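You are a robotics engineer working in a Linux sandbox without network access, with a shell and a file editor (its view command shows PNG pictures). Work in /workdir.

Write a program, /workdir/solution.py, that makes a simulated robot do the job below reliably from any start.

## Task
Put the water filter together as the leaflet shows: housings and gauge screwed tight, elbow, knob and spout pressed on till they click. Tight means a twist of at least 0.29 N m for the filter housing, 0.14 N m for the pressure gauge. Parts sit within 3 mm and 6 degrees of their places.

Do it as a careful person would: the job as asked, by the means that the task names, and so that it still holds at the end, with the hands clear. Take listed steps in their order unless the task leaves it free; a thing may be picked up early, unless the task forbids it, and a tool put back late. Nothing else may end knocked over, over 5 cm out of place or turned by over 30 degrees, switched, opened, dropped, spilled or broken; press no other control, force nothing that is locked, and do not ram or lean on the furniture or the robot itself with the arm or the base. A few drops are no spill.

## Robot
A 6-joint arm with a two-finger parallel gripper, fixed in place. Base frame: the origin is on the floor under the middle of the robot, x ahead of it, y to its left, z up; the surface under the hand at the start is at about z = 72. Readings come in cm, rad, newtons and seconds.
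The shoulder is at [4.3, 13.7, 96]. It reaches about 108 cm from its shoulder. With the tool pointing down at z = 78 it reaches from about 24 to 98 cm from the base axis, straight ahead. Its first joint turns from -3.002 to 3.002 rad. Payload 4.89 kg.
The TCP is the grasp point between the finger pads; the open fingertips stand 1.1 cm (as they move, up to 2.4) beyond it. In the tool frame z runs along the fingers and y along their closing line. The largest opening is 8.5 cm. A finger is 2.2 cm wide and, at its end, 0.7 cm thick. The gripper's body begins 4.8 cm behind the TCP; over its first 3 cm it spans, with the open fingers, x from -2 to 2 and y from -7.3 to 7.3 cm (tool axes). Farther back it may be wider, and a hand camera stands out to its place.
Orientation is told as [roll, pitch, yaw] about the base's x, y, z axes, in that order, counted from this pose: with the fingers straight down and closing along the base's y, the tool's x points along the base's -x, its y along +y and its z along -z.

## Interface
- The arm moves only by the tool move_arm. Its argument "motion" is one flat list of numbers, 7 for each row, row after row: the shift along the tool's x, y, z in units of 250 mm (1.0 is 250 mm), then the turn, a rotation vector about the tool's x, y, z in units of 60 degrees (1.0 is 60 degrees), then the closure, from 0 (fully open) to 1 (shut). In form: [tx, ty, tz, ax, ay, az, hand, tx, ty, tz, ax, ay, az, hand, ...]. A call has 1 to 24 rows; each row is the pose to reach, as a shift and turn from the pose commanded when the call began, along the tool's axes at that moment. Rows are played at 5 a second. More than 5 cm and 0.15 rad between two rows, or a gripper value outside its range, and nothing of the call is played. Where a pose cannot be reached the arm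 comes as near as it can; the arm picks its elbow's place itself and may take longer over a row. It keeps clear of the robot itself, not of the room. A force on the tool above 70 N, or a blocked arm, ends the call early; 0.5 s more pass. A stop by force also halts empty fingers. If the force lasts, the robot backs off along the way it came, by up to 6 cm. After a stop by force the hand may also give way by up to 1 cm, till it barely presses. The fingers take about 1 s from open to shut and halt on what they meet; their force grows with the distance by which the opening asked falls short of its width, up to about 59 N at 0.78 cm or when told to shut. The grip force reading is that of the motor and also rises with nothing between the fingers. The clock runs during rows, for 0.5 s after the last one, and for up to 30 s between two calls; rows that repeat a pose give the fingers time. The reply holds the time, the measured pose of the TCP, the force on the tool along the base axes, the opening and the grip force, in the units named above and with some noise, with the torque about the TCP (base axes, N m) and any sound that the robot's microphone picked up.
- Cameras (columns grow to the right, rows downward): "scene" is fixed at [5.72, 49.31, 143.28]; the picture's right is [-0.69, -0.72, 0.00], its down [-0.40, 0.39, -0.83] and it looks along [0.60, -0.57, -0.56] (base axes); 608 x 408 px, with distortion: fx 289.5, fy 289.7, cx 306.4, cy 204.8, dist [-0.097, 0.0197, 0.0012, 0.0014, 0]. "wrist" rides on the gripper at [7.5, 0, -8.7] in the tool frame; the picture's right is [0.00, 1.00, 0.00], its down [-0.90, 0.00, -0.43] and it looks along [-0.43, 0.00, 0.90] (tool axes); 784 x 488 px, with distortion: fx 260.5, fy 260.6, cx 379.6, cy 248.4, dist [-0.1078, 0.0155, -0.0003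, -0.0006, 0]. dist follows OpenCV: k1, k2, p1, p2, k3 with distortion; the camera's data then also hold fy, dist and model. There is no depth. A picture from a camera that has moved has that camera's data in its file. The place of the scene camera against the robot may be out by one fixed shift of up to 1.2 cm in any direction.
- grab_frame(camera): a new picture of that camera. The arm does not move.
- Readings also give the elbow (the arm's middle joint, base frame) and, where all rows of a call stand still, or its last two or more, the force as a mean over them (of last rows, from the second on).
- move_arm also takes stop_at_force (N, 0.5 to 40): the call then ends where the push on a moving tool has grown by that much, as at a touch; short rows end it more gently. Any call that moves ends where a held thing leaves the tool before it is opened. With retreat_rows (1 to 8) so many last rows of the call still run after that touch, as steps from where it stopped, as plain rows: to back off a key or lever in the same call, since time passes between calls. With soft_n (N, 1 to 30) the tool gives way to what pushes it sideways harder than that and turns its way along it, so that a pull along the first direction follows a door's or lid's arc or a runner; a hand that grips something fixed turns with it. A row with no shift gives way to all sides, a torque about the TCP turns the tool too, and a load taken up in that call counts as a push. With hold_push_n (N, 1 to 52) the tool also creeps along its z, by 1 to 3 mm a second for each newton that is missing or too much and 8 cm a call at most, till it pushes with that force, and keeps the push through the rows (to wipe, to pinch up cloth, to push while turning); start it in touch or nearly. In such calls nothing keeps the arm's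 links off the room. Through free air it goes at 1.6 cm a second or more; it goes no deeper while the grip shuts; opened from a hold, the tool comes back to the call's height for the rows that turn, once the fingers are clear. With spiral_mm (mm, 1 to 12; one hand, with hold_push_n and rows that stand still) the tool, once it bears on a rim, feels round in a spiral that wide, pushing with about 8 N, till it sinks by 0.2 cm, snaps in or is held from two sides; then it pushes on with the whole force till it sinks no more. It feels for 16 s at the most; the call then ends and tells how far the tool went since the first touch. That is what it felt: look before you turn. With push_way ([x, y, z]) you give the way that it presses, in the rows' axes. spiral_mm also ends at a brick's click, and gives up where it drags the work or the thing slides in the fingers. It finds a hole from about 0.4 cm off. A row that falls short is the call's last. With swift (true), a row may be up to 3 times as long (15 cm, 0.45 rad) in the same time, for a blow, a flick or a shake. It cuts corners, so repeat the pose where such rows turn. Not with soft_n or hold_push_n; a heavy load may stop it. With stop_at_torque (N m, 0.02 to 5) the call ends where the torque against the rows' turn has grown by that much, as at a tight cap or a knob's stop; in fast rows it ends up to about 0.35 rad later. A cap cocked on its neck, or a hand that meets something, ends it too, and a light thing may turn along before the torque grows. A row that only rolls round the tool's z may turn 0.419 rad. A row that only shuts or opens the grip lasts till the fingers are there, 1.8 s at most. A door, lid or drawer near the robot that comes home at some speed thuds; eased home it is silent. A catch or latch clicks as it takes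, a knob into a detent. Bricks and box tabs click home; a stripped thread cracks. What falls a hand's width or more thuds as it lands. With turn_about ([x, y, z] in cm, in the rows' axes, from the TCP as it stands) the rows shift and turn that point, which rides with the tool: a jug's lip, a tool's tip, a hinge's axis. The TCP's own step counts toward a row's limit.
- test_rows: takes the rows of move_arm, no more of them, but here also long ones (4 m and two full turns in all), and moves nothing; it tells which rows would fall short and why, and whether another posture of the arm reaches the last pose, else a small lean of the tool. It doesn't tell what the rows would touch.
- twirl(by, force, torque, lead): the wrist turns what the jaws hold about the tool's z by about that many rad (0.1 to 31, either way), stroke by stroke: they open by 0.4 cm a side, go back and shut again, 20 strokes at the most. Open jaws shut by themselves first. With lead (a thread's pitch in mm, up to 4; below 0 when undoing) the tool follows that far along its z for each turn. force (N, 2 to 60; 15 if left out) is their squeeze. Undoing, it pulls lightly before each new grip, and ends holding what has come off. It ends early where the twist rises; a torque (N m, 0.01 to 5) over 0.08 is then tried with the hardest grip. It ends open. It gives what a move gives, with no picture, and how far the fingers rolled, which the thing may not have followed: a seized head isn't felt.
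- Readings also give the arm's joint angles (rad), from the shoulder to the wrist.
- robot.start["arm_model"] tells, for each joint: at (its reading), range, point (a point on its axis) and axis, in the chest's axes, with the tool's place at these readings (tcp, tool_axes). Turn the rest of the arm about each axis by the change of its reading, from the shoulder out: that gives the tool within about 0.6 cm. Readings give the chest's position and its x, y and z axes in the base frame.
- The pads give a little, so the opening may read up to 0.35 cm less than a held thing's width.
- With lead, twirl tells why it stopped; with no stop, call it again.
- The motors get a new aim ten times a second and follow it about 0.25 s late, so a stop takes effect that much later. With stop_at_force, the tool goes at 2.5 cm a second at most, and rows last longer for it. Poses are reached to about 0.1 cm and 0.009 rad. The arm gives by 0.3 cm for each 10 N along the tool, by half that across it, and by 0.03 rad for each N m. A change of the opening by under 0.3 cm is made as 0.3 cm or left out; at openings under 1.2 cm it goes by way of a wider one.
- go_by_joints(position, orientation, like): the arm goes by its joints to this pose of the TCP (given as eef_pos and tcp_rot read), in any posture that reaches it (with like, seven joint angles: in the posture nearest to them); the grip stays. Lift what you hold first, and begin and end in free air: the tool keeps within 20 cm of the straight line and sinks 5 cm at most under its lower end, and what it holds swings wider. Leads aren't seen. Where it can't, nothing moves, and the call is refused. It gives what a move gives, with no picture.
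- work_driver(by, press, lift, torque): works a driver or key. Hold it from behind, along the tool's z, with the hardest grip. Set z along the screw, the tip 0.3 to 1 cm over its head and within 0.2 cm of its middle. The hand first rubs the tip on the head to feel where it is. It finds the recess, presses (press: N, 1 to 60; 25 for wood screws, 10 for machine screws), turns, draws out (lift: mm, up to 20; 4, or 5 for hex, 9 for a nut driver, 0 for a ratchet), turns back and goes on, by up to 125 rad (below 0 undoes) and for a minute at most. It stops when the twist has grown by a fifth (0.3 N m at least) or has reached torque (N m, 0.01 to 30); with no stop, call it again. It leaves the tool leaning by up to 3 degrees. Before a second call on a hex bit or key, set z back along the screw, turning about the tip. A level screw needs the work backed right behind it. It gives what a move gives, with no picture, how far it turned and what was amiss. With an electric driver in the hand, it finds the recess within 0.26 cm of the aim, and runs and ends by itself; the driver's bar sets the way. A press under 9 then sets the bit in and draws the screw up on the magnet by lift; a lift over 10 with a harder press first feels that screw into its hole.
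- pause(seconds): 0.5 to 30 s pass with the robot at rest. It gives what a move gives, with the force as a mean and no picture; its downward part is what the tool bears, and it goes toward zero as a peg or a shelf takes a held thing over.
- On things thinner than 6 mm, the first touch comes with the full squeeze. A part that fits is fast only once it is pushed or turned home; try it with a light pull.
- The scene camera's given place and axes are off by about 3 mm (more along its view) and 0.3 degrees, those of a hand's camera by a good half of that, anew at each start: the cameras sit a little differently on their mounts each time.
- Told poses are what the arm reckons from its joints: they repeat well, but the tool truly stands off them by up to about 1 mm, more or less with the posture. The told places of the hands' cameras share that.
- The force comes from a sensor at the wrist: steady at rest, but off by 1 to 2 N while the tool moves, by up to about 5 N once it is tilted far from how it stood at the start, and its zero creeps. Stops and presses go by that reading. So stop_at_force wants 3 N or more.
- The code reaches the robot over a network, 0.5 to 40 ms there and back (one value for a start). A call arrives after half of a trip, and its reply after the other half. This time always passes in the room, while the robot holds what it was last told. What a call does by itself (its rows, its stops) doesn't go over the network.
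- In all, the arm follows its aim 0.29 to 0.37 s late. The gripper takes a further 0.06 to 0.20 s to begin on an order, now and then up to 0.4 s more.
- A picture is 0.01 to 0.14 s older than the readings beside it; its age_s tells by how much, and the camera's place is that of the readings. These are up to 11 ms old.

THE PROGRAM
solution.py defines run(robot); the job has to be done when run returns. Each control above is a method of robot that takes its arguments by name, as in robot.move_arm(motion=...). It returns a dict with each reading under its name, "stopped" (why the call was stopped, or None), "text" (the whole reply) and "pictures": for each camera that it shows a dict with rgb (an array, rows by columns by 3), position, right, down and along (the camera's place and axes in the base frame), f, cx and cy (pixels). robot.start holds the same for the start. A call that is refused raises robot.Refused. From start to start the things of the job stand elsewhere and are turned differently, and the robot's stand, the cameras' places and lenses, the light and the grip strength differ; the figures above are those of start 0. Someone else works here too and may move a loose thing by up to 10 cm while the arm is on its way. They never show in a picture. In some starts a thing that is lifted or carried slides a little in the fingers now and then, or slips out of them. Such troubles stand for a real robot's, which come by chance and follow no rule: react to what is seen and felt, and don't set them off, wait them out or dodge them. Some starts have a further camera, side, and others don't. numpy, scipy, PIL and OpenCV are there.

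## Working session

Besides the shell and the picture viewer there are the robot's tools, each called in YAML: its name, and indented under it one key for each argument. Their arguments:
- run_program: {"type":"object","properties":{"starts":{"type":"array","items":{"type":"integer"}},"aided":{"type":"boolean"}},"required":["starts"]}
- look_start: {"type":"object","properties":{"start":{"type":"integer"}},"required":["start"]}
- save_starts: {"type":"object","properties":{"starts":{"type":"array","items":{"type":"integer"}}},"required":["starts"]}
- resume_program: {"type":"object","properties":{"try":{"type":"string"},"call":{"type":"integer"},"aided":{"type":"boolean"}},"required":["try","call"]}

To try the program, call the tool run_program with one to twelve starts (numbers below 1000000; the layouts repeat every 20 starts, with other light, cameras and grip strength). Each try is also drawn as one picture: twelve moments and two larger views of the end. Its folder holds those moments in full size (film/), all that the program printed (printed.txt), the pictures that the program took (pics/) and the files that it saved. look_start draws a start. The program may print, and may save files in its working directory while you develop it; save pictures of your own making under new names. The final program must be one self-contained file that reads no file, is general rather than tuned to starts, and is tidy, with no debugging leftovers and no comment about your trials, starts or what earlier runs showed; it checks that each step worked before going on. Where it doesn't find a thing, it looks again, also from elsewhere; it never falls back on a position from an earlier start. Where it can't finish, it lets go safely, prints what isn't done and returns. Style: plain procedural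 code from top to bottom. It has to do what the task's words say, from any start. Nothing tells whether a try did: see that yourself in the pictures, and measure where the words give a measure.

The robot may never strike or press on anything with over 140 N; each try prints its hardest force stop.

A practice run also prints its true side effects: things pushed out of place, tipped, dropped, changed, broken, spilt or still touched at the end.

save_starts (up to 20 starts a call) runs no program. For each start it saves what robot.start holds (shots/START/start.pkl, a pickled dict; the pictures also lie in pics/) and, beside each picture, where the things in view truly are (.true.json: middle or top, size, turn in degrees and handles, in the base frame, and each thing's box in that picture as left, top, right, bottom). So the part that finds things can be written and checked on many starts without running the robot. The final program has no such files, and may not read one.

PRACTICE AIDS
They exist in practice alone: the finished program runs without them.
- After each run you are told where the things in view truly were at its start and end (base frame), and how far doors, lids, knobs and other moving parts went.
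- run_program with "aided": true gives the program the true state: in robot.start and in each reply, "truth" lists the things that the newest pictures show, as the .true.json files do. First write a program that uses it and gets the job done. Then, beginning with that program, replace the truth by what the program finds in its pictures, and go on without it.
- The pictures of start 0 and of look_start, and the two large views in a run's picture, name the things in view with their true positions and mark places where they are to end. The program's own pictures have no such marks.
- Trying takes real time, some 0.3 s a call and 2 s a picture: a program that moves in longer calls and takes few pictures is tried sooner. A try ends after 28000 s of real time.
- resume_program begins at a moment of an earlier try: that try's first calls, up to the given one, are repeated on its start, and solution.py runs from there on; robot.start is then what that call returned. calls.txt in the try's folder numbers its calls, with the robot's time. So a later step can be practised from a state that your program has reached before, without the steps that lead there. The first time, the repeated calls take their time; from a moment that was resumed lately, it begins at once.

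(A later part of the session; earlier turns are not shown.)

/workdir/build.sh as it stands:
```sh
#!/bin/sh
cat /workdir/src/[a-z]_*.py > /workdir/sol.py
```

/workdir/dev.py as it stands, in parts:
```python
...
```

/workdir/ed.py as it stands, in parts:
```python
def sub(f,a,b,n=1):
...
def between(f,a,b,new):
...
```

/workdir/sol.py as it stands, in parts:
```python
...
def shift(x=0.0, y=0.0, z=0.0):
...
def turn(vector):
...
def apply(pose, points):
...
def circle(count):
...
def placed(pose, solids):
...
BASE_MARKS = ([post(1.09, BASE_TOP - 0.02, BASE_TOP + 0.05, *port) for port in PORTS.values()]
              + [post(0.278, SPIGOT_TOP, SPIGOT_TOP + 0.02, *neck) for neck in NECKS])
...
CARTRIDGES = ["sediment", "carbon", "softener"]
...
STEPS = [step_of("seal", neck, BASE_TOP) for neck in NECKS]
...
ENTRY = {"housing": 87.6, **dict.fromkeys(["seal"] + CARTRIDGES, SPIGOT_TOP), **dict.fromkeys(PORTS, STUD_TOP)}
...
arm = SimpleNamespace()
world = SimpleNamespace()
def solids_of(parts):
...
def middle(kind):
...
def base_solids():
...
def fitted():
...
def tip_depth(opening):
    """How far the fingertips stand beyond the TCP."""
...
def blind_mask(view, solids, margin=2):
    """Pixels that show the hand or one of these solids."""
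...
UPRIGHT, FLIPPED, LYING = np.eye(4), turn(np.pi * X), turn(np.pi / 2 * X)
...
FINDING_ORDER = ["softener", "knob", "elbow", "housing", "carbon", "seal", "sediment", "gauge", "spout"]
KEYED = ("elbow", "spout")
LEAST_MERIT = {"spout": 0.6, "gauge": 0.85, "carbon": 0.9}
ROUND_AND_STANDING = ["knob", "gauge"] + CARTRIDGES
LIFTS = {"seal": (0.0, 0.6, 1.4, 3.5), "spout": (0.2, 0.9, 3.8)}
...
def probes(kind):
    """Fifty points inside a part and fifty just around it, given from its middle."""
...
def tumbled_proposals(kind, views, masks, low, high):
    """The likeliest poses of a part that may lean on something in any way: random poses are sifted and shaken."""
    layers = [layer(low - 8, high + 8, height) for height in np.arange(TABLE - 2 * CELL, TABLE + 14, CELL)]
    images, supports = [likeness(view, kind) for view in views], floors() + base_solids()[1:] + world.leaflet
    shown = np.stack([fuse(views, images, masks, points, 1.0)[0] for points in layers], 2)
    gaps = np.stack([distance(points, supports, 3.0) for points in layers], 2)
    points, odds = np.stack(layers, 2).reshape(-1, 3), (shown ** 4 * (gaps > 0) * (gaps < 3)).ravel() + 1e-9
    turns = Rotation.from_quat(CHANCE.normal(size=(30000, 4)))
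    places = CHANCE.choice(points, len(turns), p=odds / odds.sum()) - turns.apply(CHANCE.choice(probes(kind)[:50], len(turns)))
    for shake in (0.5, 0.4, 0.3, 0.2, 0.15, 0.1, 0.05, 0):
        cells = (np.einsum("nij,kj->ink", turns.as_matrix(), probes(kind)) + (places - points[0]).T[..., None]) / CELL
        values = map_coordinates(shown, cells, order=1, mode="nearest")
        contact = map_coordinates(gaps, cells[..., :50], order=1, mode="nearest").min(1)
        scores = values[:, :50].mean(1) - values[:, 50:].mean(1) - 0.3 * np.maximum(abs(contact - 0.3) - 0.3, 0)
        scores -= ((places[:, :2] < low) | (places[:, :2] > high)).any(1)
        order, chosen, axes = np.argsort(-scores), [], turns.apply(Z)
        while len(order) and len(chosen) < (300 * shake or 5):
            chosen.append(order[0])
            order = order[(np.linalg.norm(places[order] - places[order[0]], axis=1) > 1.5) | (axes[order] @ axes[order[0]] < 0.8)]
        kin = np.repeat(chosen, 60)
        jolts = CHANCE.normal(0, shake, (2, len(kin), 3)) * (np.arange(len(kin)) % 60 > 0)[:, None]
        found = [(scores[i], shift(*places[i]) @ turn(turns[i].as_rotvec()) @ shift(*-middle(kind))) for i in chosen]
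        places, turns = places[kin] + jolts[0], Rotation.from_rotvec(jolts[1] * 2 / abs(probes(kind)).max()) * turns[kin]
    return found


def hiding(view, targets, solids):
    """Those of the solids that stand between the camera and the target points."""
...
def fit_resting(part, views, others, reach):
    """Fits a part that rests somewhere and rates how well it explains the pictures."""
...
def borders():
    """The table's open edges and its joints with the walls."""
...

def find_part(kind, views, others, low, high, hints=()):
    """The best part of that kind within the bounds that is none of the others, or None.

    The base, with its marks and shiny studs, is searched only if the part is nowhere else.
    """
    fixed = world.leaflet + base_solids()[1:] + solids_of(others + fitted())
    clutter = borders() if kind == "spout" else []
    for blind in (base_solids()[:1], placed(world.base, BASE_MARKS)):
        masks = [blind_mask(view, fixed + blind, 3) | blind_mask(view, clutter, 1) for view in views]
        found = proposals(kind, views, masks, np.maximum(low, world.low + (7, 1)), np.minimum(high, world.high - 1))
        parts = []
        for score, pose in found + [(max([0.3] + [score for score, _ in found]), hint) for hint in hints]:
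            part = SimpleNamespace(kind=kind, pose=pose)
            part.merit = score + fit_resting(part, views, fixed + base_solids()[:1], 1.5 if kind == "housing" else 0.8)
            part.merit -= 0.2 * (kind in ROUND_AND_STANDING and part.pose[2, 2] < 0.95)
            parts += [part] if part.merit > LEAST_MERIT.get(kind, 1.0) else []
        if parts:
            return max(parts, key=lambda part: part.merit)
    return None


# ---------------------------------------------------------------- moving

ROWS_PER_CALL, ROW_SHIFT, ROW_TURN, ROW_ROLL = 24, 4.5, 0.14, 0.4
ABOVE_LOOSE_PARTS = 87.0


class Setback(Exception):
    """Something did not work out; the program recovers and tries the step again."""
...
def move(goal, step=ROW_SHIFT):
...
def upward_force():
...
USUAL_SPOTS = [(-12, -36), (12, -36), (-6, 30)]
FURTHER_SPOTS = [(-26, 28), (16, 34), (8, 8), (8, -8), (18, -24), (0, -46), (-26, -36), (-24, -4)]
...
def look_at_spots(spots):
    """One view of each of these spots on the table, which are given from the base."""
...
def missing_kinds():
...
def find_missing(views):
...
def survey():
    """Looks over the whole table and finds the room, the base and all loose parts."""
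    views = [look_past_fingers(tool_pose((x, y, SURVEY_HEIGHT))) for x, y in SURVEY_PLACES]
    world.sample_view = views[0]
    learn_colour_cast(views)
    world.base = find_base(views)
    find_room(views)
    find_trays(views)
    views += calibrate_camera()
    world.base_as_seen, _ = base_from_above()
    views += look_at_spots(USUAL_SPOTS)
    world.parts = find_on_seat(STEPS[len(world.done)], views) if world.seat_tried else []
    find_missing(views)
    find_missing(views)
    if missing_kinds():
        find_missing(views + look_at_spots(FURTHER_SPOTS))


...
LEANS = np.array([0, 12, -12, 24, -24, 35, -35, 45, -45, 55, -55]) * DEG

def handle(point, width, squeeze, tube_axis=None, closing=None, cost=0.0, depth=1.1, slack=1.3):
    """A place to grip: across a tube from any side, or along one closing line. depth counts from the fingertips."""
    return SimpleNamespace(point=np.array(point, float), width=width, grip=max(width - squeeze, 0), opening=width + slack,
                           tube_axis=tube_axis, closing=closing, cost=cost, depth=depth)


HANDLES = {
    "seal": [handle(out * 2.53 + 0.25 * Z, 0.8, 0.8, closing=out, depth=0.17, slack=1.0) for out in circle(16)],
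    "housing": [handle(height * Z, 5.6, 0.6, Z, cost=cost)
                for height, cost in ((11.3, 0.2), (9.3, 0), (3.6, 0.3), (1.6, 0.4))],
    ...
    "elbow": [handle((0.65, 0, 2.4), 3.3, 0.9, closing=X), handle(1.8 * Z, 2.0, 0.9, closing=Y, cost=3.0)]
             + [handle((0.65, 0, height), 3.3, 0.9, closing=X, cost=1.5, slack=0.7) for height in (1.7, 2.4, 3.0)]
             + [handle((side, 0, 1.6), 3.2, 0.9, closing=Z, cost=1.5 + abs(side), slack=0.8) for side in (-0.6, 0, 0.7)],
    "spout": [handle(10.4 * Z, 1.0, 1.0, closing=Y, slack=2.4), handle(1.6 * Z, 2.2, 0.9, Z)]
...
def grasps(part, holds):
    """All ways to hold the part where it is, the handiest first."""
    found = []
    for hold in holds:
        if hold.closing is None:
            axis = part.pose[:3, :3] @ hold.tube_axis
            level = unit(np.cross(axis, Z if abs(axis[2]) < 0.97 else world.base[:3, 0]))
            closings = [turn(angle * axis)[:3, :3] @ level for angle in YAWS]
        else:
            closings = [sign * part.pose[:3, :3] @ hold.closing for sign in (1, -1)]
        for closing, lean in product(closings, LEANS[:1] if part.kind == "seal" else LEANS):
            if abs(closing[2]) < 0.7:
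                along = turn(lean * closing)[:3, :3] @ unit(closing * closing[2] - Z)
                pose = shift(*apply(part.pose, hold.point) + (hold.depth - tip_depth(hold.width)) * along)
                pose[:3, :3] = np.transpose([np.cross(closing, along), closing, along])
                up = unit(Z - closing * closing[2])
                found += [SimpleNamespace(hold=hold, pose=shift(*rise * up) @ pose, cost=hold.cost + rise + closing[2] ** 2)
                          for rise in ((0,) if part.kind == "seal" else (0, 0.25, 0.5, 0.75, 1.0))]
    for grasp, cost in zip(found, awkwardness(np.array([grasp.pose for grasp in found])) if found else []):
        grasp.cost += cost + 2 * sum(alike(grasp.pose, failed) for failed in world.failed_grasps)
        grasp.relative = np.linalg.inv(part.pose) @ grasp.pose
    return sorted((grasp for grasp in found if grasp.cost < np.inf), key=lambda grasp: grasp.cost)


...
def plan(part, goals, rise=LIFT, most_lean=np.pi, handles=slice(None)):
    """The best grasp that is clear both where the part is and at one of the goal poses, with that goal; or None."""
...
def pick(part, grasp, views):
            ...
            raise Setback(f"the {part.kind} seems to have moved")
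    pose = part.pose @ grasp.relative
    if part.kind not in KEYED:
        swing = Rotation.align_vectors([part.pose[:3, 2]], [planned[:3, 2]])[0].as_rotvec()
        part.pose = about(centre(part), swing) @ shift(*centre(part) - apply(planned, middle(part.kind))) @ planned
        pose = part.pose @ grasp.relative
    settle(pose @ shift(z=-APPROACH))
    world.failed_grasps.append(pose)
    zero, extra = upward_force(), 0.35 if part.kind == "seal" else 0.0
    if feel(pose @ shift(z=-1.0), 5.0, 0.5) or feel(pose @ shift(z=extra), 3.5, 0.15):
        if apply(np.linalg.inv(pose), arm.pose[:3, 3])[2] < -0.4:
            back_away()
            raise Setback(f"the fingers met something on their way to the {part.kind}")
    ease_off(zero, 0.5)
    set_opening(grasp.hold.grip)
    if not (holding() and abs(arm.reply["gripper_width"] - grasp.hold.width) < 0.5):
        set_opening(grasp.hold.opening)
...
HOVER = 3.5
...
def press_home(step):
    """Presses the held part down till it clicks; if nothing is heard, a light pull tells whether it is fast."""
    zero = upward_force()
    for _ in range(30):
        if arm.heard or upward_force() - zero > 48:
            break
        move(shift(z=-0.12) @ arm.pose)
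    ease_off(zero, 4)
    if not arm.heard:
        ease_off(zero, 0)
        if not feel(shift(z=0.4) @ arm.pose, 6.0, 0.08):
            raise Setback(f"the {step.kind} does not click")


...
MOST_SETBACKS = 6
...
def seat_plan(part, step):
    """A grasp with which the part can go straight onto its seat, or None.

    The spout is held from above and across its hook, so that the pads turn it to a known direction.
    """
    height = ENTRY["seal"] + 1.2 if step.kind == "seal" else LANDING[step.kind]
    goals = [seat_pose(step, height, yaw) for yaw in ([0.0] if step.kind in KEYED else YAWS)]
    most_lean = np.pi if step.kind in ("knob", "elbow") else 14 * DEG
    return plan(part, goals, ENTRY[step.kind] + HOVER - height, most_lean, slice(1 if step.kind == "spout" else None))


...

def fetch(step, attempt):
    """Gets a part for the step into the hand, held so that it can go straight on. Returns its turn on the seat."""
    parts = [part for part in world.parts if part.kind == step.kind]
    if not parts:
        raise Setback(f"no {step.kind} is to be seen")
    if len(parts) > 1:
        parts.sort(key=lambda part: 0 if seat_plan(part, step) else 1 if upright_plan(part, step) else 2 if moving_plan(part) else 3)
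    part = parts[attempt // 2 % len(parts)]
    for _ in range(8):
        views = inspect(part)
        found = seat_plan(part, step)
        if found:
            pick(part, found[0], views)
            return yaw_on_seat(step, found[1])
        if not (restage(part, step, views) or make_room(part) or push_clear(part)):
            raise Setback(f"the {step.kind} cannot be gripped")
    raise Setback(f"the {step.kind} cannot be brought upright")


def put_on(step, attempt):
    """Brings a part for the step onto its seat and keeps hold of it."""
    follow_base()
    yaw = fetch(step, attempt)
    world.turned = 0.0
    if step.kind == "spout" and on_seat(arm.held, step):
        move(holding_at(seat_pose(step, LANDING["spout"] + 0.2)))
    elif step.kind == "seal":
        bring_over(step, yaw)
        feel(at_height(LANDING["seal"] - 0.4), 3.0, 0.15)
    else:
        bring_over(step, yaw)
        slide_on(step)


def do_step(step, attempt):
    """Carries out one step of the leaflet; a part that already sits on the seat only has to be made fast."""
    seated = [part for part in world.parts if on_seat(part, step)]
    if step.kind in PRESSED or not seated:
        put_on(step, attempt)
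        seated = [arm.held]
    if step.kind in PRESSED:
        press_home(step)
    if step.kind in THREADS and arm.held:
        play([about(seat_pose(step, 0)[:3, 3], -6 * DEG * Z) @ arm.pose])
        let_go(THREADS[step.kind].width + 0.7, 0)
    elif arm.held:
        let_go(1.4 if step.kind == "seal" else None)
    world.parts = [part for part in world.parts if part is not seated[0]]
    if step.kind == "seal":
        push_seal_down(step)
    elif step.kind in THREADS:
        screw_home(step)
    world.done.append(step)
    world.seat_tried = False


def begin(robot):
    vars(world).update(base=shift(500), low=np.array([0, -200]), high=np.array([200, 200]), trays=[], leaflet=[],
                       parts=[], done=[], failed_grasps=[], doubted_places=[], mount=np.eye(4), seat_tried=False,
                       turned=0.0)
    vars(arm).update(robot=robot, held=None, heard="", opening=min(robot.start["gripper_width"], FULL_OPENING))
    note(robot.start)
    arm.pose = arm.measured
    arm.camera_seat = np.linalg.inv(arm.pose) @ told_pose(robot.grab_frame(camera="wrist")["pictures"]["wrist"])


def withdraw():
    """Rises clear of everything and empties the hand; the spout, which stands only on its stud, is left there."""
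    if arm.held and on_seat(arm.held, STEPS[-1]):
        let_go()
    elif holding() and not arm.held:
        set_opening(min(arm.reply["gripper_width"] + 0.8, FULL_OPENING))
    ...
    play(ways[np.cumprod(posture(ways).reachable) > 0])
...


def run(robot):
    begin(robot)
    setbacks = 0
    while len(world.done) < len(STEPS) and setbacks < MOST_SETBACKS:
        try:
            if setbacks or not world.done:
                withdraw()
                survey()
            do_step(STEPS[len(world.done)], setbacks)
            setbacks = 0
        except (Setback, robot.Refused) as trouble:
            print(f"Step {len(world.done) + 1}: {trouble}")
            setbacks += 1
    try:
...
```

```bash
cd /workdir; cat dry2.py dry3.py rd.sh reg.py t26.py
```

```text
"""all rests of all kinds, at free places"""
import sys; sys.argv=sys.argv[:1]+['none']+sys.argv[1:]
__name__='x'; exec(open('dry.py').read())
sol.feel=lambda g,*a: not play([g])
rng=np.random.default_rng(int(sys.argv[2]))
for s in map(int,sys.argv[2:]):
    setup(s); saved=pickle.dumps(world.parts)
    for kind in ['gauge','knob','elbow']:
      rests=RESTS[kind]+([FLIPPED] if kind in('knob','housing') else [])
      for ri,rest in enumerate(rests):
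        n=[st.kind for st in STEPS].index(kind); world.done=STEPS[:n]; world.parts=[p for p in pickle.loads(saved) if p.kind in [st.kind for st in STEPS[n:]]]
        part=[p for p in world.parts if p.kind==kind][0]; world.parts=[p for p in world.parts if p.kind!=kind or p is part]
        place=free_places(part)[rng.integers(3)]; part.pose=shift(*place)@resting(kind,rest,rng.uniform(0,7))
        OUT.clear(); arm.held=None; play([tool_pose((58,10,106))])
        try: sol.do_step(STEPS[n],0); r='ok'
        except Setback as e: r='**%s'%e
        print(s,kind,ri,r,' '.join(o for o in OUT if '(' in o)[:100],flush=True)
"""perturbed places of elbow and spout: can the first move be planned?"""
import sys; A=sys.argv[1:]; sys.argv=sys.argv[:1]+['none']
__name__='x'; exec(open('dry.py').read())
sol.feel=lambda g,*a: not play([g])
for s in map(int,A):
    setup(s); saved=pickle.dumps(world.parts); rng=np.random.default_rng(s); T=data.truth(s)
    for kind in ['elbow','spout']:
      res=[]
      for k in range(3):
        n=[st.kind for st in STEPS].index(kind); world.done=STEPS[:n]; world.parts=[p for p in pickle.loads(saved) if p.kind in [st.kind for st in STEPS[n:]]]
        part=[p for p in world.parts if p.kind==kind][0]
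        t=[t for t in T if kind in t['name']][0]
        if kind=='elbow': part.pose=shift(*t['c']-centre(part))@part.pose
        part.pose=shift(*rng.normal(0,(.2,.2,.04)))@about(centre(part),rng.normal(0,1.5*DEG,3))@part.pose
        OUT.clear(); arm.held=None; play([tool_pose((58,10,106))])
        try: sol.do_step(STEPS[n],0); r='ok%d/%d'%(sum('down' in o for o in OUT),sum('drag' in o for o in OUT))
        except Setback as e: r='**%s'%e
        res.append(r)
      print(s,kind,res,flush=True)
export OMP_NUM_THREADS=1; (python3 dry.py $(seq 0 9) > v/o1 2>&1 & python3 dry.py $(seq 10 19) > v/o2 2>&1; wait); cat v/o1 v/o2
"""regression of inspect/hover for dark kinds"""
from off import *
import sys
kinds=sys.argv[1].split(',')
for pre in ['028_start0','028_start1','030_start3','030_start4','030_start5','030_start7']+['031_start%d'%n for n in (26,28,31,32,35,38,39)]:
    R=Run(pre); out=[]
    for s in R.snaps:
        if s['tag'] in('inspect','hover') and s['part'].kind in kinds:
            part,views=R.load(s); world.failed_grasps=[]
            if s['tag']=='inspect':
                p=find_near(part,views,12)
                out.append('%s %s'%(part.kind[:4],'None' if p is None else '%.2f%s'%(p.merit,'' if np.linalg.norm(centre(p)-centre(part))<.2 else '!%.1f'%np.linalg.norm(centre(p)-centre(part)))))
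            else:
                ok=still_there(part,views[:-1],views[-1]); v=views[-1]
                out.append('(%s%.2f/%.2f)'%('' if ok else 'NO ',agreement(PATCHES[guise(part)],part.pose,[v],masks_for(part,[v],around(part))),part.score))
    print(pre[4:],' '.join(out),flush=True)
"""survey margins: merit of true parts, and best false candidate"""
from off import *
import sys
for pre in sys.argv[2:]:
    R=Run(pre); s=R.tagged('survey')[0]; R.load(s)
    ns=[n for n,v in R.V.items() if v['call']<=s['call']]; views=[R.view(n) for n in ns]
    old=world.parts; world.parts=[]
    for kind in sorted([st.kind for st in STEPS],key=FINDING_ORDER.index):
        p=find_part(kind,views,world.parts,world.low,world.high); world.parts+=[p] if p else []
    out=['%s%.2f%s'%(p.kind[:4],p.merit,'' if min(np.linalg.norm(centre(p)-centre(o)) for o in old if o.kind==p.kind)<.6 else '!') for p in world.parts if p.kind in sys.argv[1]]
    keep=dict(LEAST_MERIT); 
    for kind in sys.argv[1].split(','):
        sol.LEAST_MERIT[kind]=0.3
        p=find_part(kind,views,world.parts,world.low,world.high); out.append('F%s %s'%(kind[:4],p and '%.2f%s'%(p.merit,np.round(centre(p)).astype(int))))
    sol.LEAST_MERIT.clear(); sol.LEAST_MERIT.update(keep)
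    print(pre[4:],' '.join(out),flush=True)
```

```bash
cd /workdir && cat > e1.py <<'EOF'
from ed import *
between('d','def find_part(kind',None,'''def find_part(kind, views, others, low, high, hints=()):
    """The best part of that kind within the bounds that is none of the others, or None.

    The base, with its marks and shiny studs, is searched only if the part is nowhere else. After setbacks with
    this kind of part, leaning poses are tried as well, and a less convincing find will do.
    """
    setbacks = world.setbacks if kind == STEPS[len(world.done)].kind else 0
    least = LEAST_MERIT.get(kind, 1.0) * (1 - 0.08 * max(setbacks - 1, 0))
    low, high = np.maximum(low, world.low + (7, 1)), np.minimum(high, world.high - 1)
    fixed = world.leaflet + base_solids()[1:] + solids_of(others + fitted())
    body, marks, clutter = base_solids()[:1], placed(world.base, BASE_MARKS), borders() if kind == "spout" else []
    parts = []
    for search, blind in [(tumbled_proposals, marks)] * (setbacks > 0) + [(proposals, body), (proposals, marks)]:
        masks = [blind_mask(view, fixed + blind, 3) | blind_mask(view, clutter, 1) for view in views]
        found = search(kind, views, masks, low, high)
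        if search is proposals:
            found += [(max([0.3] + [score for score, _ in found]), hint) for hint in hints]
        for score, pose in found:
            part = SimpleNamespace(kind=kind, pose=pose)
            part.merit = score + fit_resting(part, views, fixed + body, 1.5 if kind == "housing" else 0.8)
            part.merit -= 0.2 * (kind in ROUND_AND_STANDING and part.pose[2, 2] < 0.95)
            parts += [part] if part.merit > least else []
        if parts and search is proposals:
            return max(parts, key=lambda part: part.merit)
    return None


''')
sub('d','''        found = [(scores[i], shift(*places[i]) @ turn(turns[i].as_rotvec()) @ shift(*-middle(kind))) for i in chosen]
        places, turns = places[kin] + jolts[0], Rotation.from_rotvec(jolts[1] * 2 / abs(probes(kind)).max()) * turns[kin]
    return found
''','''        places, turns = places[kin] + jolts[0], Rotation.from_rotvec(jolts[1] * 2 / abs(probes(kind)).max()) * turns[kin]
    poses = [shift(*place) @ turn(vector) for place, vector in zip(places[::60], turns.as_rotvec()[::60])]
    poses = [pose @ FLIPPED if kind in SAME_BOTH_WAYS and pose[2, 2] < 0 else pose for pose in poses]
    return [(score - 0.15, pose @ shift(*-middle(kind))) for score, pose in zip(scores[chosen], poses)]
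''')
sub('d','KEYED = ("elbow", "spout")\n','KEYED = ("elbow", "spout")\nSAME_BOTH_WAYS = ["seal"] + CARTRIDGES\n')
sub('f','''    views += look_at_spots(USUAL_SPOTS)
''','''    views += look_at_spots(USUAL_SPOTS + FURTHER_SPOTS * (world.setbacks > 1))
''')
sub('f','''    if missing_kinds():
        find_missing(views + look_at_spots(FURTHER_SPOTS))''','''    if missing_kinds() and world.setbacks < 2:
        find_missing(views + look_at_spots(FURTHER_SPOTS))''')
between('i','def run(robot):','    try:\n        withdraw()\n        travel','''def run(robot):
    begin(robot)
    while len(world.done) < len(STEPS) and world.setbacks < MOST_SETBACKS:
        try:
            if world.setbacks or not world.done:
                withdraw()
                survey()
            do_step(STEPS[len(world.done)])
            world.setbacks = 0
        except (Setback, robot.Refused) as trouble:
            print(f"Step {len(world.done) + 1}: {trouble}")
            world.setbacks += 1
''')
sub('i','def do_step(step, attempt):','def do_step(step):')
sub('i','put_on(step, attempt)','put_on(step)',2)
sub('i','fetch(step, attempt)','fetch(step)',2)
sub('i','parts[attempt // 2 % len(parts)]','parts[world.setbacks // 2 % len(parts)]')
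sub('i','turned=0.0)','turned=0.0, setbacks=0)')
# handles
sub('g','''def handle(point, width, squeeze, tube_axis=None, closing=None, cost=0.0, depth=1.1, slack=1.3):
    """A place to grip: across a tube from any side, or along one closing line. depth counts from the fingertips."""
    return SimpleNamespace(point=np.array(point, float), width=width, grip=max(width - squeeze, 0), opening=width + slack,
                           tube_axis=tube_axis, closing=closing, cost=cost, depth=depth)
''','''def handle(point, width, squeeze, tube_axis=None, closing=None, cost=0.0, depth=1.1, slack=1.3, aside=0.0):
    """A place to grip: across a tube from any side, or along one closing line.

    depth counts from the fingertips and aside from the middle of the pads. A pinch takes just the very tips.
    """
    return SimpleNamespace(point=np.array(point, float), width=width, grip=max(width - squeeze, 0), opening=width + slack,
                           tube_axis=tube_axis, closing=closing, cost=cost, depth=depth, aside=aside, pinch=depth < 0.3)
''')
sub('g','''depth=0.17, slack=1.0) for out in circle(16)],''','''depth=0.17, slack=1.0) for out in circle(16)]
            + [handle(out * 2.53 + 0.25 * Z, 0.8, 0.8, np.cross(Z, out), depth=0.7, slack=1.2) for out in circle(16)],''')
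sub('g','''             + [handle((0.65, 0, height), 3.3, 0.9, closing=X, cost=1.5, slack=0.7) for height in (1.7, 2.4, 3.0)]
             + [handle((side, 0, 1.6), 3.2, 0.9, closing=Z, cost=1.5 + abs(side), slack=0.8) for side in (-0.6, 0, 0.7)],''',
'''             + [handle(point, width, 0.9, closing=closing, cost=1.5 + abs(aside), slack=0.75, aside=aside)
                for point, width, closing in (((0.65, 0, 2.4), 3.3, X), (1.6 * Z, 3.2, Z)) for aside in (-0.7, 0, 0.7)],''')
sub('g','LEANS[:1] if part.kind == "seal" else LEANS','LEANS[:1] if hold.pinch else LEANS')
sub('g','''                pose = shift(*apply(part.pose, hold.point) + (hold.depth - tip_depth(hold.width)) * along)
                pose[:3, :3] = np.transpose([np.cross(closing, along), closing, along])
''','''                pose = shift(*apply(part.pose, hold.point))
                pose[:3, :3] = np.transpose([np.cross(closing, along), closing, along])
                pose = pose @ shift(hold.aside, 0, hold.depth - tip_depth(hold.width))
''')
sub('g','''((0,) if part.kind == "seal" else (0, 0.25''','''((0,) if part.kind == "seal" else (0, 0.25''')
sub('g','0.35 if part.kind == "seal" else 0.0','0.35 if grasp.hold.pinch else 0.0')
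sub('i','''    return plan(part, goals, ENTRY[step.kind] + HOVER - height, most_lean, slice(1 if step.kind == "spout" else None))''',
'''    handles = slice({"spout": 1, "seal": 16 * (part.pose[2, 2] > 0.9)}.get(step.kind))
    return plan(part, goals, ENTRY[step.kind] + HOVER - height, most_lean, handles)''')
sub('h','''        if arm.heard or upward_force() - zero > 48:
            break
        move(shift(z=-0.12) @ arm.pose)
''','''        force = np.array(arm.reply["contact_force"]) - zero
        if arm.heard or force[2] > 55:
            break
        move(shift(*0.012 * (force[:2] - force[:2].clip(-3, 3)), -0.12) @ arm.pose)
    zero = zero[2]
''')
sub('h','''tells whether it is fast."""
    zero = upward_force()''','''tells whether it is fast.

    The hand gives way to what pushes it sideways, so that the part doesn't jam.
    """
    zero = np.array(arm.reply["contact_force"])''')
EOF
python e1.py && ./build.sh && grep -n "do_step\|find_part" *.py | grep -v "^sol\|^e1" | cut -c1-140; cat dry.py; ./L 035_start48 | grep -n -A12 "STEP 10" | head -40
```

```text
dev2.py:7:        try: sol.do_step(STEPS[0],0)
dry.py:62:        try: sol.do_step(STEPS[n],0); r='ok%d'%sum('down' in o for o in OUT)
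dry.py:70:        try: sol.do_step(step,0)
dry2.py:15:        try: sol.do_step(STEPS[n],0); r='ok'
dry3.py:16:        try: sol.do_step(STEPS[n],0); r='ok%d/%d'%(sum('down' in o for o in OUT),sum('drag' in o for o in OUT))
harness.py:75:wrap_fn('do_step',b_step)
t24.py:14:        try: sol.do_step(STEPS[n],0); r='ok'
t25.py:9:part=find_part('gauge',views,[],c[:2]-12,c[:2]+12)
t26.py:9:        p=find_part(kind,views,world.parts,world.low,world.high); world.parts+=[p] if p else []
t26.py:14:        p=find_part(kind,views,world.parts,world.low,world.high); out.append('F%s %s'%(kind[:4],p and '%.2f%s'%(p.merit,np.round(c
t27.py:5:p=find_part('carbon',views,[q for q in world.parts if q.kind in('softener','knob','elbow','housing')],world.low,world.high); print(
t5.py:9:            p=find_part(kind,vs,parts,world.low,world.high)
"""kinematic dry run of the planner on the 20 layouts"""
from dev import *
import time,sys,pickle,traceback
f2=lambda v:'['+' '.join('%.0f'%x for x in np.ravel(v))+']'
NAME={'seal':'housing seal','housing':'filter housing','gauge':'gauge','knob':'knob','elbow':'elbow','spout':'spout','sediment':'sediment','carbon':'carbon','softener':'softener'}
OUT=[]; ROWS=[0]
def play(poses,**k):
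    if len(poses): arm.pose=arm.measured=poses[-1]
    ROWS[0]+=len(poses)+2.5
    arm.reply={'gripper_width':arm.held.hold.width if arm.held else arm.opening,'contact_force':[0,0,0]}; return True
def inspect(part):
    vp=viewpoints(spread_points(part),3,part)
    if len(vp)<3: OUT.append('**%d views'%len(vp))
    for p in vp: travel(p); set_opening(0)
    return []
tl=lambda P:'%.0f/%.0f'%(np.degrees(np.arccos(np.clip(-P[2,2],-1,1))),np.degrees(lean_and_spin(P)[1]))
import cam
def pick(part,grasp,views):
    set_opening(grasp.hold.opening); travel(grasp.pose@shift(z=-APPROACH)); move(grasp.pose)
    part.grip,part.hold=np.linalg.inv(grasp.pose)@part.pose,grasp.hold; arm.held=part; set_opening(grasp.hold.grip)
    if VERB or part.kind in KEYED: OUT.append('h%d %s'%([h is grasp.hold for h in HANDLES[part.kind]].index(True),tl(grasp.pose)))
def set_down(goal):
    sol.lift(); travel(holding_at(shift(z=LIFT)@goal)); move(holding_at(goal)); OUT.append('(down %s%s)'%('U' if goal[2,2]>.9 else 'L',f2(goal[:2,3]))); let_go()
def slide_on(step):
    move(at_height(LANDING[step.kind]))
    if step.kind in KEYED: OUT.append('on '+tl(arm.pose))
def fin(step):
    if step.kind in THREADS:
        lo,hi=free_sweep(step)
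        if hi-lo<70*DEG: OUT.append('**sweep %.0f'%np.degrees(hi-lo))
    if step.kind in THREADS: back_away()
for n,f in dict(play=play,inspect=inspect,pick=pick,set_down=set_down,slide_on=slide_on,push_seal_down=fin,screw_home=fin,press_home=lambda st:OUT.append('press '+tl(arm.pose)),look=lambda:None,check_grip=lambda v:None,follow_base=lambda:travel(tool_pose((min(world.base[0,3]-2,86),world.base[1,3],103)))).items(): setattr(sol,n,f)
VERB=0
_dc=sol.push_clear
def dc(p): r=_dc(p); OUT.append('(drag %s)'%r); return r
sol.push_clear=dc
def setup(s):
    T=data.truth(s); vars(world).update(pickle.load(open(f'v/w{s}.pk','rb'))); world.mount=np.eye(4); world.sample_view=make_view(cam.load('runs/028_start0/pics/001_wrist.png' if 0 else sorted(__import__('glob').glob('runs/028_start0/pics/*wrist.png'))[1]),pickle.load(open('runs/028_start0/views.pk','rb'))[0]['tool'],0.)
    world.parts=pickle.load(open(f'v/p{s}.pk','rb')); world.done=[]; world.failed_grasps=[]
    for p in world.parts:
        tt=min([t for t in T if NAME[p.kind] in t['name']],key=lambda t:np.linalg.norm(t['c']-centre(p)))
        if np.linalg.norm(centre(p)-tt['c'])>1.5 or (p.kind in CARTRIDGES and p.pose[2,2]<.9):
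            print('  fixed',s,p.kind,centre(p).round(),tt['c']); p.pose=shift(*tt['c'])@(LYING if tt['tilt']>45 else UPRIGHT)@shift(*-middle(p.kind))
    vars(arm).update(held=None,opening=0,pose=tool_pose((58,10,106)),camera_seat=MOUNT_T); play([arm.pose])
def scatter(s,kind,rng):
    part=[p for p in world.parts if p.kind==kind][0]
    for _ in range(500):
        xy=rng.uniform((50,world.low[1]+4),(min(world.high[0]-5,97),20))
        if np.hypot(*xy)>106: continue
        rest={'elbow':[LYING,LYING.T][rng.integers(2)],'spout':[LYING,LYING.T][rng.integers(2)],'housing':LYING}.get(kind,UPRIGHT)
        if kind in CARTRIDGES+['gauge','knob'] and rng.random()<.3: rest=LYING
        pose=shift(*xy,float(floor_under(np.r_[xy,0.])))@resting(kind,rest,rng.uniform(0,7))
        pts=outline_points(placed(pose,SHAPES[kind]))
        if distance(pts+.05*Z,obstacles(but=part)+floors()[1:]).min()>0 and distance(centre(SimpleNamespace(kind=kind,pose=pose))[None],world.leaflet+base_solids()).min()>3 and not(abs(xy[1]-world.leaflet[1][0][1,3])<21 and xy[0]>world.base[0,3]): part.pose=pose; return part
if __name__=='__main__' and sys.argv[1]=='r':
  for s in map(int,sys.argv[3:]):
    setup(s); saved=pickle.dumps(world.parts); rng=np.random.default_rng(s)
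    for kind in sys.argv[2].split(','):
        n=[st.kind for st in STEPS].index(kind); world.done=STEPS[:n]; world.parts=[p for p in pickle.loads(saved) if p.kind in [st.kind for st in STEPS[n:]]]
        if kind=='housing': world.parts=[p for p in world.parts if p.kind!='housing' or p is [q for q in world.parts if q.kind=='housing'][0]]
        part=scatter(s,kind,rng); c=centre(part); ax=part.pose[:3,2].round(1); OUT.clear(); arm.held=None; play([tool_pose((58,10,106))]); pickle.dump(vars(world),open(f'v/r_{s}_{kind}_{len(OUT)}.pk','wb')) if 0 else 0
        try: sol.do_step(STEPS[n],0); r='ok%d'%sum('down' in o for o in OUT)
        except Setback as e: r='**%s %s wall %.0f %.0f axis %s %s'%(e,f2(c),c[1]-world.low[1],world.high[0]-c[0],ax,' '.join(OUT)[:150])
        print(s,kind[:4],r,end=' | ' if '**' not in r else '\n',flush=True)
elif __name__=='__main__':
  for s in map(int,sys.argv[1:]):
    setup(s); t=time.time(); OUT.clear(); ROWS[0]=0
    for step in STEPS:
        OUT.append('|'+step.kind[:4])
        try: sol.do_step(step,0)
        except Setback as e:
            part=arm.held or sorted([p for p in world.parts if p.kind==step.kind],key=lambda part: -round(part.pose[2, 2]))[0]
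            OUT.append('**'+str(e)+f2(centre(part))+' wall %.0f %.0f'%(world.low[1],world.high[0])); arm.held=None; world.parts=[p for p in world.parts if p is not part]; world.done.append(step); play([tool_pose((58,10,106))])
    txt=' '.join(OUT)
    import re
    print(s,'%.0fs %.0fsim'%(time.time()-t,ROWS[0]/5),re.sub(r'\|\w+ (?=\|)','',txt),flush=True)
120:STEP 10 knob call 667 cpu 101
121-BASE sup 0.85 seen [81.51 14.23] 1.32 known [81.55 14.24] 1.34 ([81.4, 14.2], -89.0)
122-MOUTH 0.290
123-INSPECT 1s knob c[95.27 -14.17 73.06] tilt 0.0 head -0.0 ERR[-0.03 0.03 -0.04] ttilt 0.0 tyaw -60.0 merit 2.30 sup 0.60 agr 0.83 [117, 118, 119]
124-PLAN 0.7s hold [0.00 0.00 1.30] cost 0.29 tilt 12 spin -14 -> [77.12 9.72 75.90] tilt 12 spin 3
125-HOVER True knob c[95.28 -14.19 73.05] tilt 0.0 head -0.1 ERR[-0.02 0.01 -0.05] ttilt 0.0 tyaw -60.0 sup 0.59 agr 0.86/0.85 120
126-REF knob c[95.27 -14.23 73.05] tilt 0.0 head -0.0 ERR[-0.03 -0.03 -0.05] ttilt 0.0 tyaw -60.0 w 3.0
127-GRIP 122 kept knob c[77.15 9.62 81.50] tilt 0.3 head 16.1 ERR[-0.05 -0.08 -0.00] ttilt 0.0 tyaw -44.0
128-NOTE 698 6 None [-0.40 -1.30 1.50] stopped in row 2: it sank and bears again, or is h
129-LANDED 75.88
130-PRINT Step 11: the knob does not click
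131-WITHDRAW call 727 held knob
132-GRIP 123 kept knob c[52.06 4.65 76.08] tilt 0.1 head -0.1 ERR[0.16 -0.05 -0.72] ttilt 1.0 tyaw -63.0
--
137:STEP 10 knob call 783 cpu 123
138-BASE sup 0.86 seen [81.54 14.23] 1.39 known [81.53 14.22] 1.33 ([81.4, 14.2], -89.0)
139-MOUTH 0.272
140-INSPECT 1s knob c[51.75 4.65 73.09] tilt 0.0 head -0.0 ERR[-0.05 0.05 -0.01] ttilt 0.0 tyaw -67.0 merit 2.28 sup 0.60 agr 0.85 [141, 142, 143]
141-PLAN 3.0s hold [0.00 0.00 1.30] cost 0.29 tilt 12 spin -14 -> [77.17 9.71 75.90] tilt 12 spin 3
142-HOVER True knob c[51.76 4.65 73.08] tilt 0.0 head -0.0 ERR[-0.04 0.05 -0.02] ttilt 0.0 tyaw -67.0 sup 0.58 agr 0.85/0.85 144
143-REF knob c[51.74 4.54 73.08] tilt 0.0 head -0.0 ERR[-0.06 -0.06 -0.02] ttilt 0.0 tyaw -67.0 w 2.96
144-GRIP 146 kept knob c[77.16 9.67 81.58] tilt 0.2 head 16.3 ERR[-0.04 -0.03 -0.02] ttilt 0.0 tyaw -51.0
145-LANDED 75.90
146-NOTE 828 None snap [-10.80 -0.50 36.80] 
147-PRESSED snap
148-STEP 11 elbow call 831 cpu 127
149-BASE sup 0.78 seen [81.52 14.22] 1.35 known [81.56 14.22] 1.38 ([81.4, 14.2], -89.0)
```

```bash
cd /workdir && grep -n -A62 "NOTE 698" runs/035_start48/log.txt | grep -v "#   e" | cut -c1-150 | head -34; grep -B36 "NOTE 828" runs/035_start48/log.txt | grep -v "#   e" | cut -c1-150
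```

```text
1392:NOTE 698 6 None [-0.40 -1.30 1.50] stopped in row 2: it sank and bears again, or is h
1393-    #698 2 {'hold_push_n': 6, 'push_way': [0.20062906530545943, 0.008816886484716008, 0.9796276030550453], 'spiral_mm': 6} [76.93 9.67 78.72] r [
1395-LANDED 75.88
1396-    #699 1  [76.93 9.67 78.71] r [-0.40 -11.97 2.52] F [-0.30 -1.00 2.90] M [0.17 -0.08 0.06] w 3.0 50.5  
1398-    #700 1  [76.93 9.67 78.71] r [-0.40 -11.97 2.52] F [-1.50 -1.20 7.10] M [0.19 -0.04 0.07] w 3.0 50.3  
1400-    #701 1  [76.93 9.68 78.71] r [-0.40 -11.97 2.52] F [-1.90 -1.10 9.10] M [0.18 -0.04 0.05] w 3.0 50.0  
1402-    #702 1  [76.93 9.68 78.71] r [-0.40 -12.09 2.52] F [-2.30 -1.10 11.10] M [0.18 -0.01 0.05] w 3.0 50.5  
1404-    #703 1  [76.93 9.68 78.70] r [-0.40 -12.09 2.52] F [-2.60 -1.10 13.30] M [0.19 0.03 0.07] w 3.0 50.4  
1406-    #704 1  [76.93 9.68 78.70] r [-0.40 -12.09 2.52] F [-3.20 -1.10 15.30] M [0.19 0.02 0.07] w 3.0 50.3  
1408-    #705 1  [76.93 9.68 78.70] r [-0.40 -12.20 2.52] F [-3.90 -0.90 17.20] M [0.16 0.01 0.07] w 3.0 50.5  
1410-    #706 1  [76.94 9.69 78.70] r [-0.40 -12.09 2.52] F [-7.80 -1.90 22.10] M [0.15 0.08 0.07] w 3.0 50.1  
1412-    #707 1  [76.93 9.69 78.70] r [-0.40 -12.20 2.52] F [-5.70 -0.80 23.20] M [0.17 0.04 0.06] w 3.0 51.0  
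1414-    #708 1  [76.94 9.70 78.69] r [-0.40 -12.09 2.52] F [-8.90 -2.00 25.90] M [0.13 0.12 0.07] w 3.0 50.2  
1416-    #709 1  [76.94 9.70 78.69] r [-0.52 -12.09 2.52] F [-9.90 -2.40 27.70] M [0.19 0.12 0.08] w 3.0 51.1  
1418-    #710 1  [76.94 9.70 78.69] r [-0.40 -12.20 2.52] F [-9.90 -2.40 29.80] M [0.17 0.15 0.07] w 3.0 50.2  
1420-    #711 1  [76.91 9.66 78.67] r [-0.29 -12.32 2.52] F [-12.40 -0.30 33.40] M [0.22 0.07 0.06] w 3.0 50.7  
1422-    #712 1  [76.92 9.69 78.61] r [-0.52 -12.38 2.52] F [-10.70 -2.30 33.90] M [0.19 0.06 0.08] w 3.0 50.5  
1424-    #713 1  [76.93 9.69 78.57] r [-0.40 -12.61 2.52] F [-9.20 -1.00 34.50] M [0.20 -0.03 0.07] w 3.0 50.5  
1426-    #714 1  [76.97 9.68 78.45] r [-0.40 -12.61 2.52] F [-9.50 -0.30 34.60] M [0.09 -0.04 0.05] w 3.0 50.6  
1428-    #715 1  [77.01 9.68 78.32] r [-0.40 -12.61 2.58] F [-8.60 -0.40 34.30] M [0.10 -0.04 0.06] w 3.0 50.8  
1430-    #716 1  [77.02 9.67 78.16] r [-0.40 -12.61 2.58] F [-8.40 -0.60 34.60] M [0.10 0.01 0.07] w 3.0 50.2  
1432-    #717 1  [77.06 9.68 78.06] r [0.00 -12.49 2.52] F [-8.60 -0.80 34.90] M [0.44 0.07 0.10] w 2.96 49.7  
1434-    #718 1  [77.06 9.67 78.06] r [0.00 -12.49 2.52] F [-5.90 3.20 34.10] M [-0.10 0.12 0.01] w 2.96 49.4  
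1436-    #719 1  [77.07 9.67 78.06] r [0.00 -12.61 2.41] F [-7.70 3.00 38.60] M [-0.17 0.08 0.03] w 2.96 49.3  
1438-    #720 1  [77.07 9.67 78.06] r [0.00 -12.61 2.41] F [-7.70 0.50 40.30] M [0.17 0.18 0.00] w 2.96 49.5  
1440-    #721 1  [77.07 9.68 78.06] r [-0.11 -12.49 2.41] F [-11.30 -1.40 41.90] M [0.69 0.06 -0.01] w 2.96 50.0  
1442-    #722 1  [77.07 9.68 78.06] r [-0.11 -12.49 2.52] F [-9.00 -0.50 43.20] M [0.64 0.06 -0.11] w 2.96 49.2  
1444-    #723 1  [77.08 9.67 78.06] r [0.00 -12.49 2.52] F [-14.10 1.90 47.90] M [0.11 0.17 0.09] w 2.96 49.6  
1446-    #724 1  [77.08 9.67 78.06] r [0.00 -12.38 2.52] F [-12.50 0.90 50.30] M [0.18 0.38 0.05] w 2.96 49.4  
1448-    #725 1  [77.08 9.67 78.06] r [0.00 -12.32 2.52] F [-6.70 -0.90 23.90] M [0.33 0.00 0.02] w 2.96 49.3  
1450-    #726 1  [77.09 9.68 78.06] r [-0.17 -12.09 2.52] F [-2.50 -0.40 10.70] M [0.17 -0.03 0.02] w 2.96 48.9  
1452-    #727 6 {'stop_at_force': 6.0} [77.09 9.68 78.07] r [-0.40 -11.97 2.52] F [-0.30 -0.10 3.40] M [0.06 -0.08 0.01] w 2.96 49.4  
1454-PRINT Step 11: the knob does not click
LANDED 75.90
    #811 1  [76.86 9.66 78.62] r [0.11 -11.80 2.92] F [-0.60 -0.90 2.80] M [0.13 -0.12 0.06] w 2.96 40.9  
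    #812 1  [76.86 9.66 78.61] r [0.11 -11.80 2.92] F [-1.10 -0.70 4.80] M [0.11 -0.13 0.05] w 2.96 41.2  
    #813 1  [76.86 9.66 78.61] r [0.11 -11.92 2.92] F [-1.30 -0.90 6.90] M [0.14 -0.08 0.06] w 2.96 41.1  
    #814 1  [76.86 9.66 78.61] r [0.00 -11.92 2.92] F [-2.40 -0.70 10.40] M [0.12 -0.10 0.06] w 2.96 41.8  
    #815 1  [76.87 9.66 78.61] r [0.00 -11.80 2.92] F [-6.20 -2.00 13.40] M [0.10 -0.06 0.04] w 2.96 41.1  
    #816 1  [76.87 9.66 78.60] r [0.00 -11.92 2.92] F [-6.90 -1.80 15.70] M [0.10 -0.06 0.05] w 2.96 40.8  
    #817 1  [76.86 9.66 78.60] r [-0.11 -11.97 2.92] F [-6.60 -2.00 17.20] M [0.12 0.03 0.06] w 2.96 41.0  
    #818 1  [76.86 9.66 78.60] r [-0.11 -11.97 2.92] F [-7.50 -1.80 19.60] M [0.10 0.02 0.05] w 2.96 41.3  
    #819 1  [76.86 9.66 78.60] r [-0.11 -11.97 2.92] F [-8.40 -1.90 23.20] M [0.10 0.04 0.04] w 2.96 40.8  
    #820 1  [76.86 9.66 78.59] r [0.00 -11.97 2.92] F [-10.60 0.20 25.70] M [0.13 0.01 0.05] w 2.96 41.6  
    #821 1  [76.86 9.66 78.59] r [0.00 -12.09 2.92] F [-10.90 0.20 28.10] M [0.15 0.04 0.05] w 2.96 41.1  
    #822 1  [76.86 9.66 78.58] r [0.00 -12.20 2.92] F [-11.20 0.10 30.00] M [0.16 0.02 0.06] w 2.96 41.1  
    #823 1  [76.88 9.65 78.57] r [0.00 -12.32 2.92] F [-11.50 -0.10 30.80] M [0.19 -0.03 0.09] w 2.96 41.4  
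    #824 1  [76.91 9.67 78.49] r [-0.11 -12.43 2.92] F [-10.60 -2.00 32.70] M [0.14 -0.03 0.07] w 2.96 41.0  
    #825 1  [76.91 9.65 78.43] r [-0.11 -12.43 2.92] F [-11.10 -2.10 33.80] M [0.14 -0.05 0.07] w 2.96 40.8  
    #826 1  [76.92 9.65 78.40] r [-0.11 -12.49 2.92] F [-9.10 -0.90 34.60] M [0.17 -0.06 0.07] w 2.92 40.2  
    #827 1  [76.95 9.65 78.33] r [-0.11 -12.61 2.92] F [-9.30 -0.60 35.60] M [0.15 -0.06 0.06] w 2.92 40.4  
NOTE 828 None snap [-10.80 -0.50 36.80] 
```

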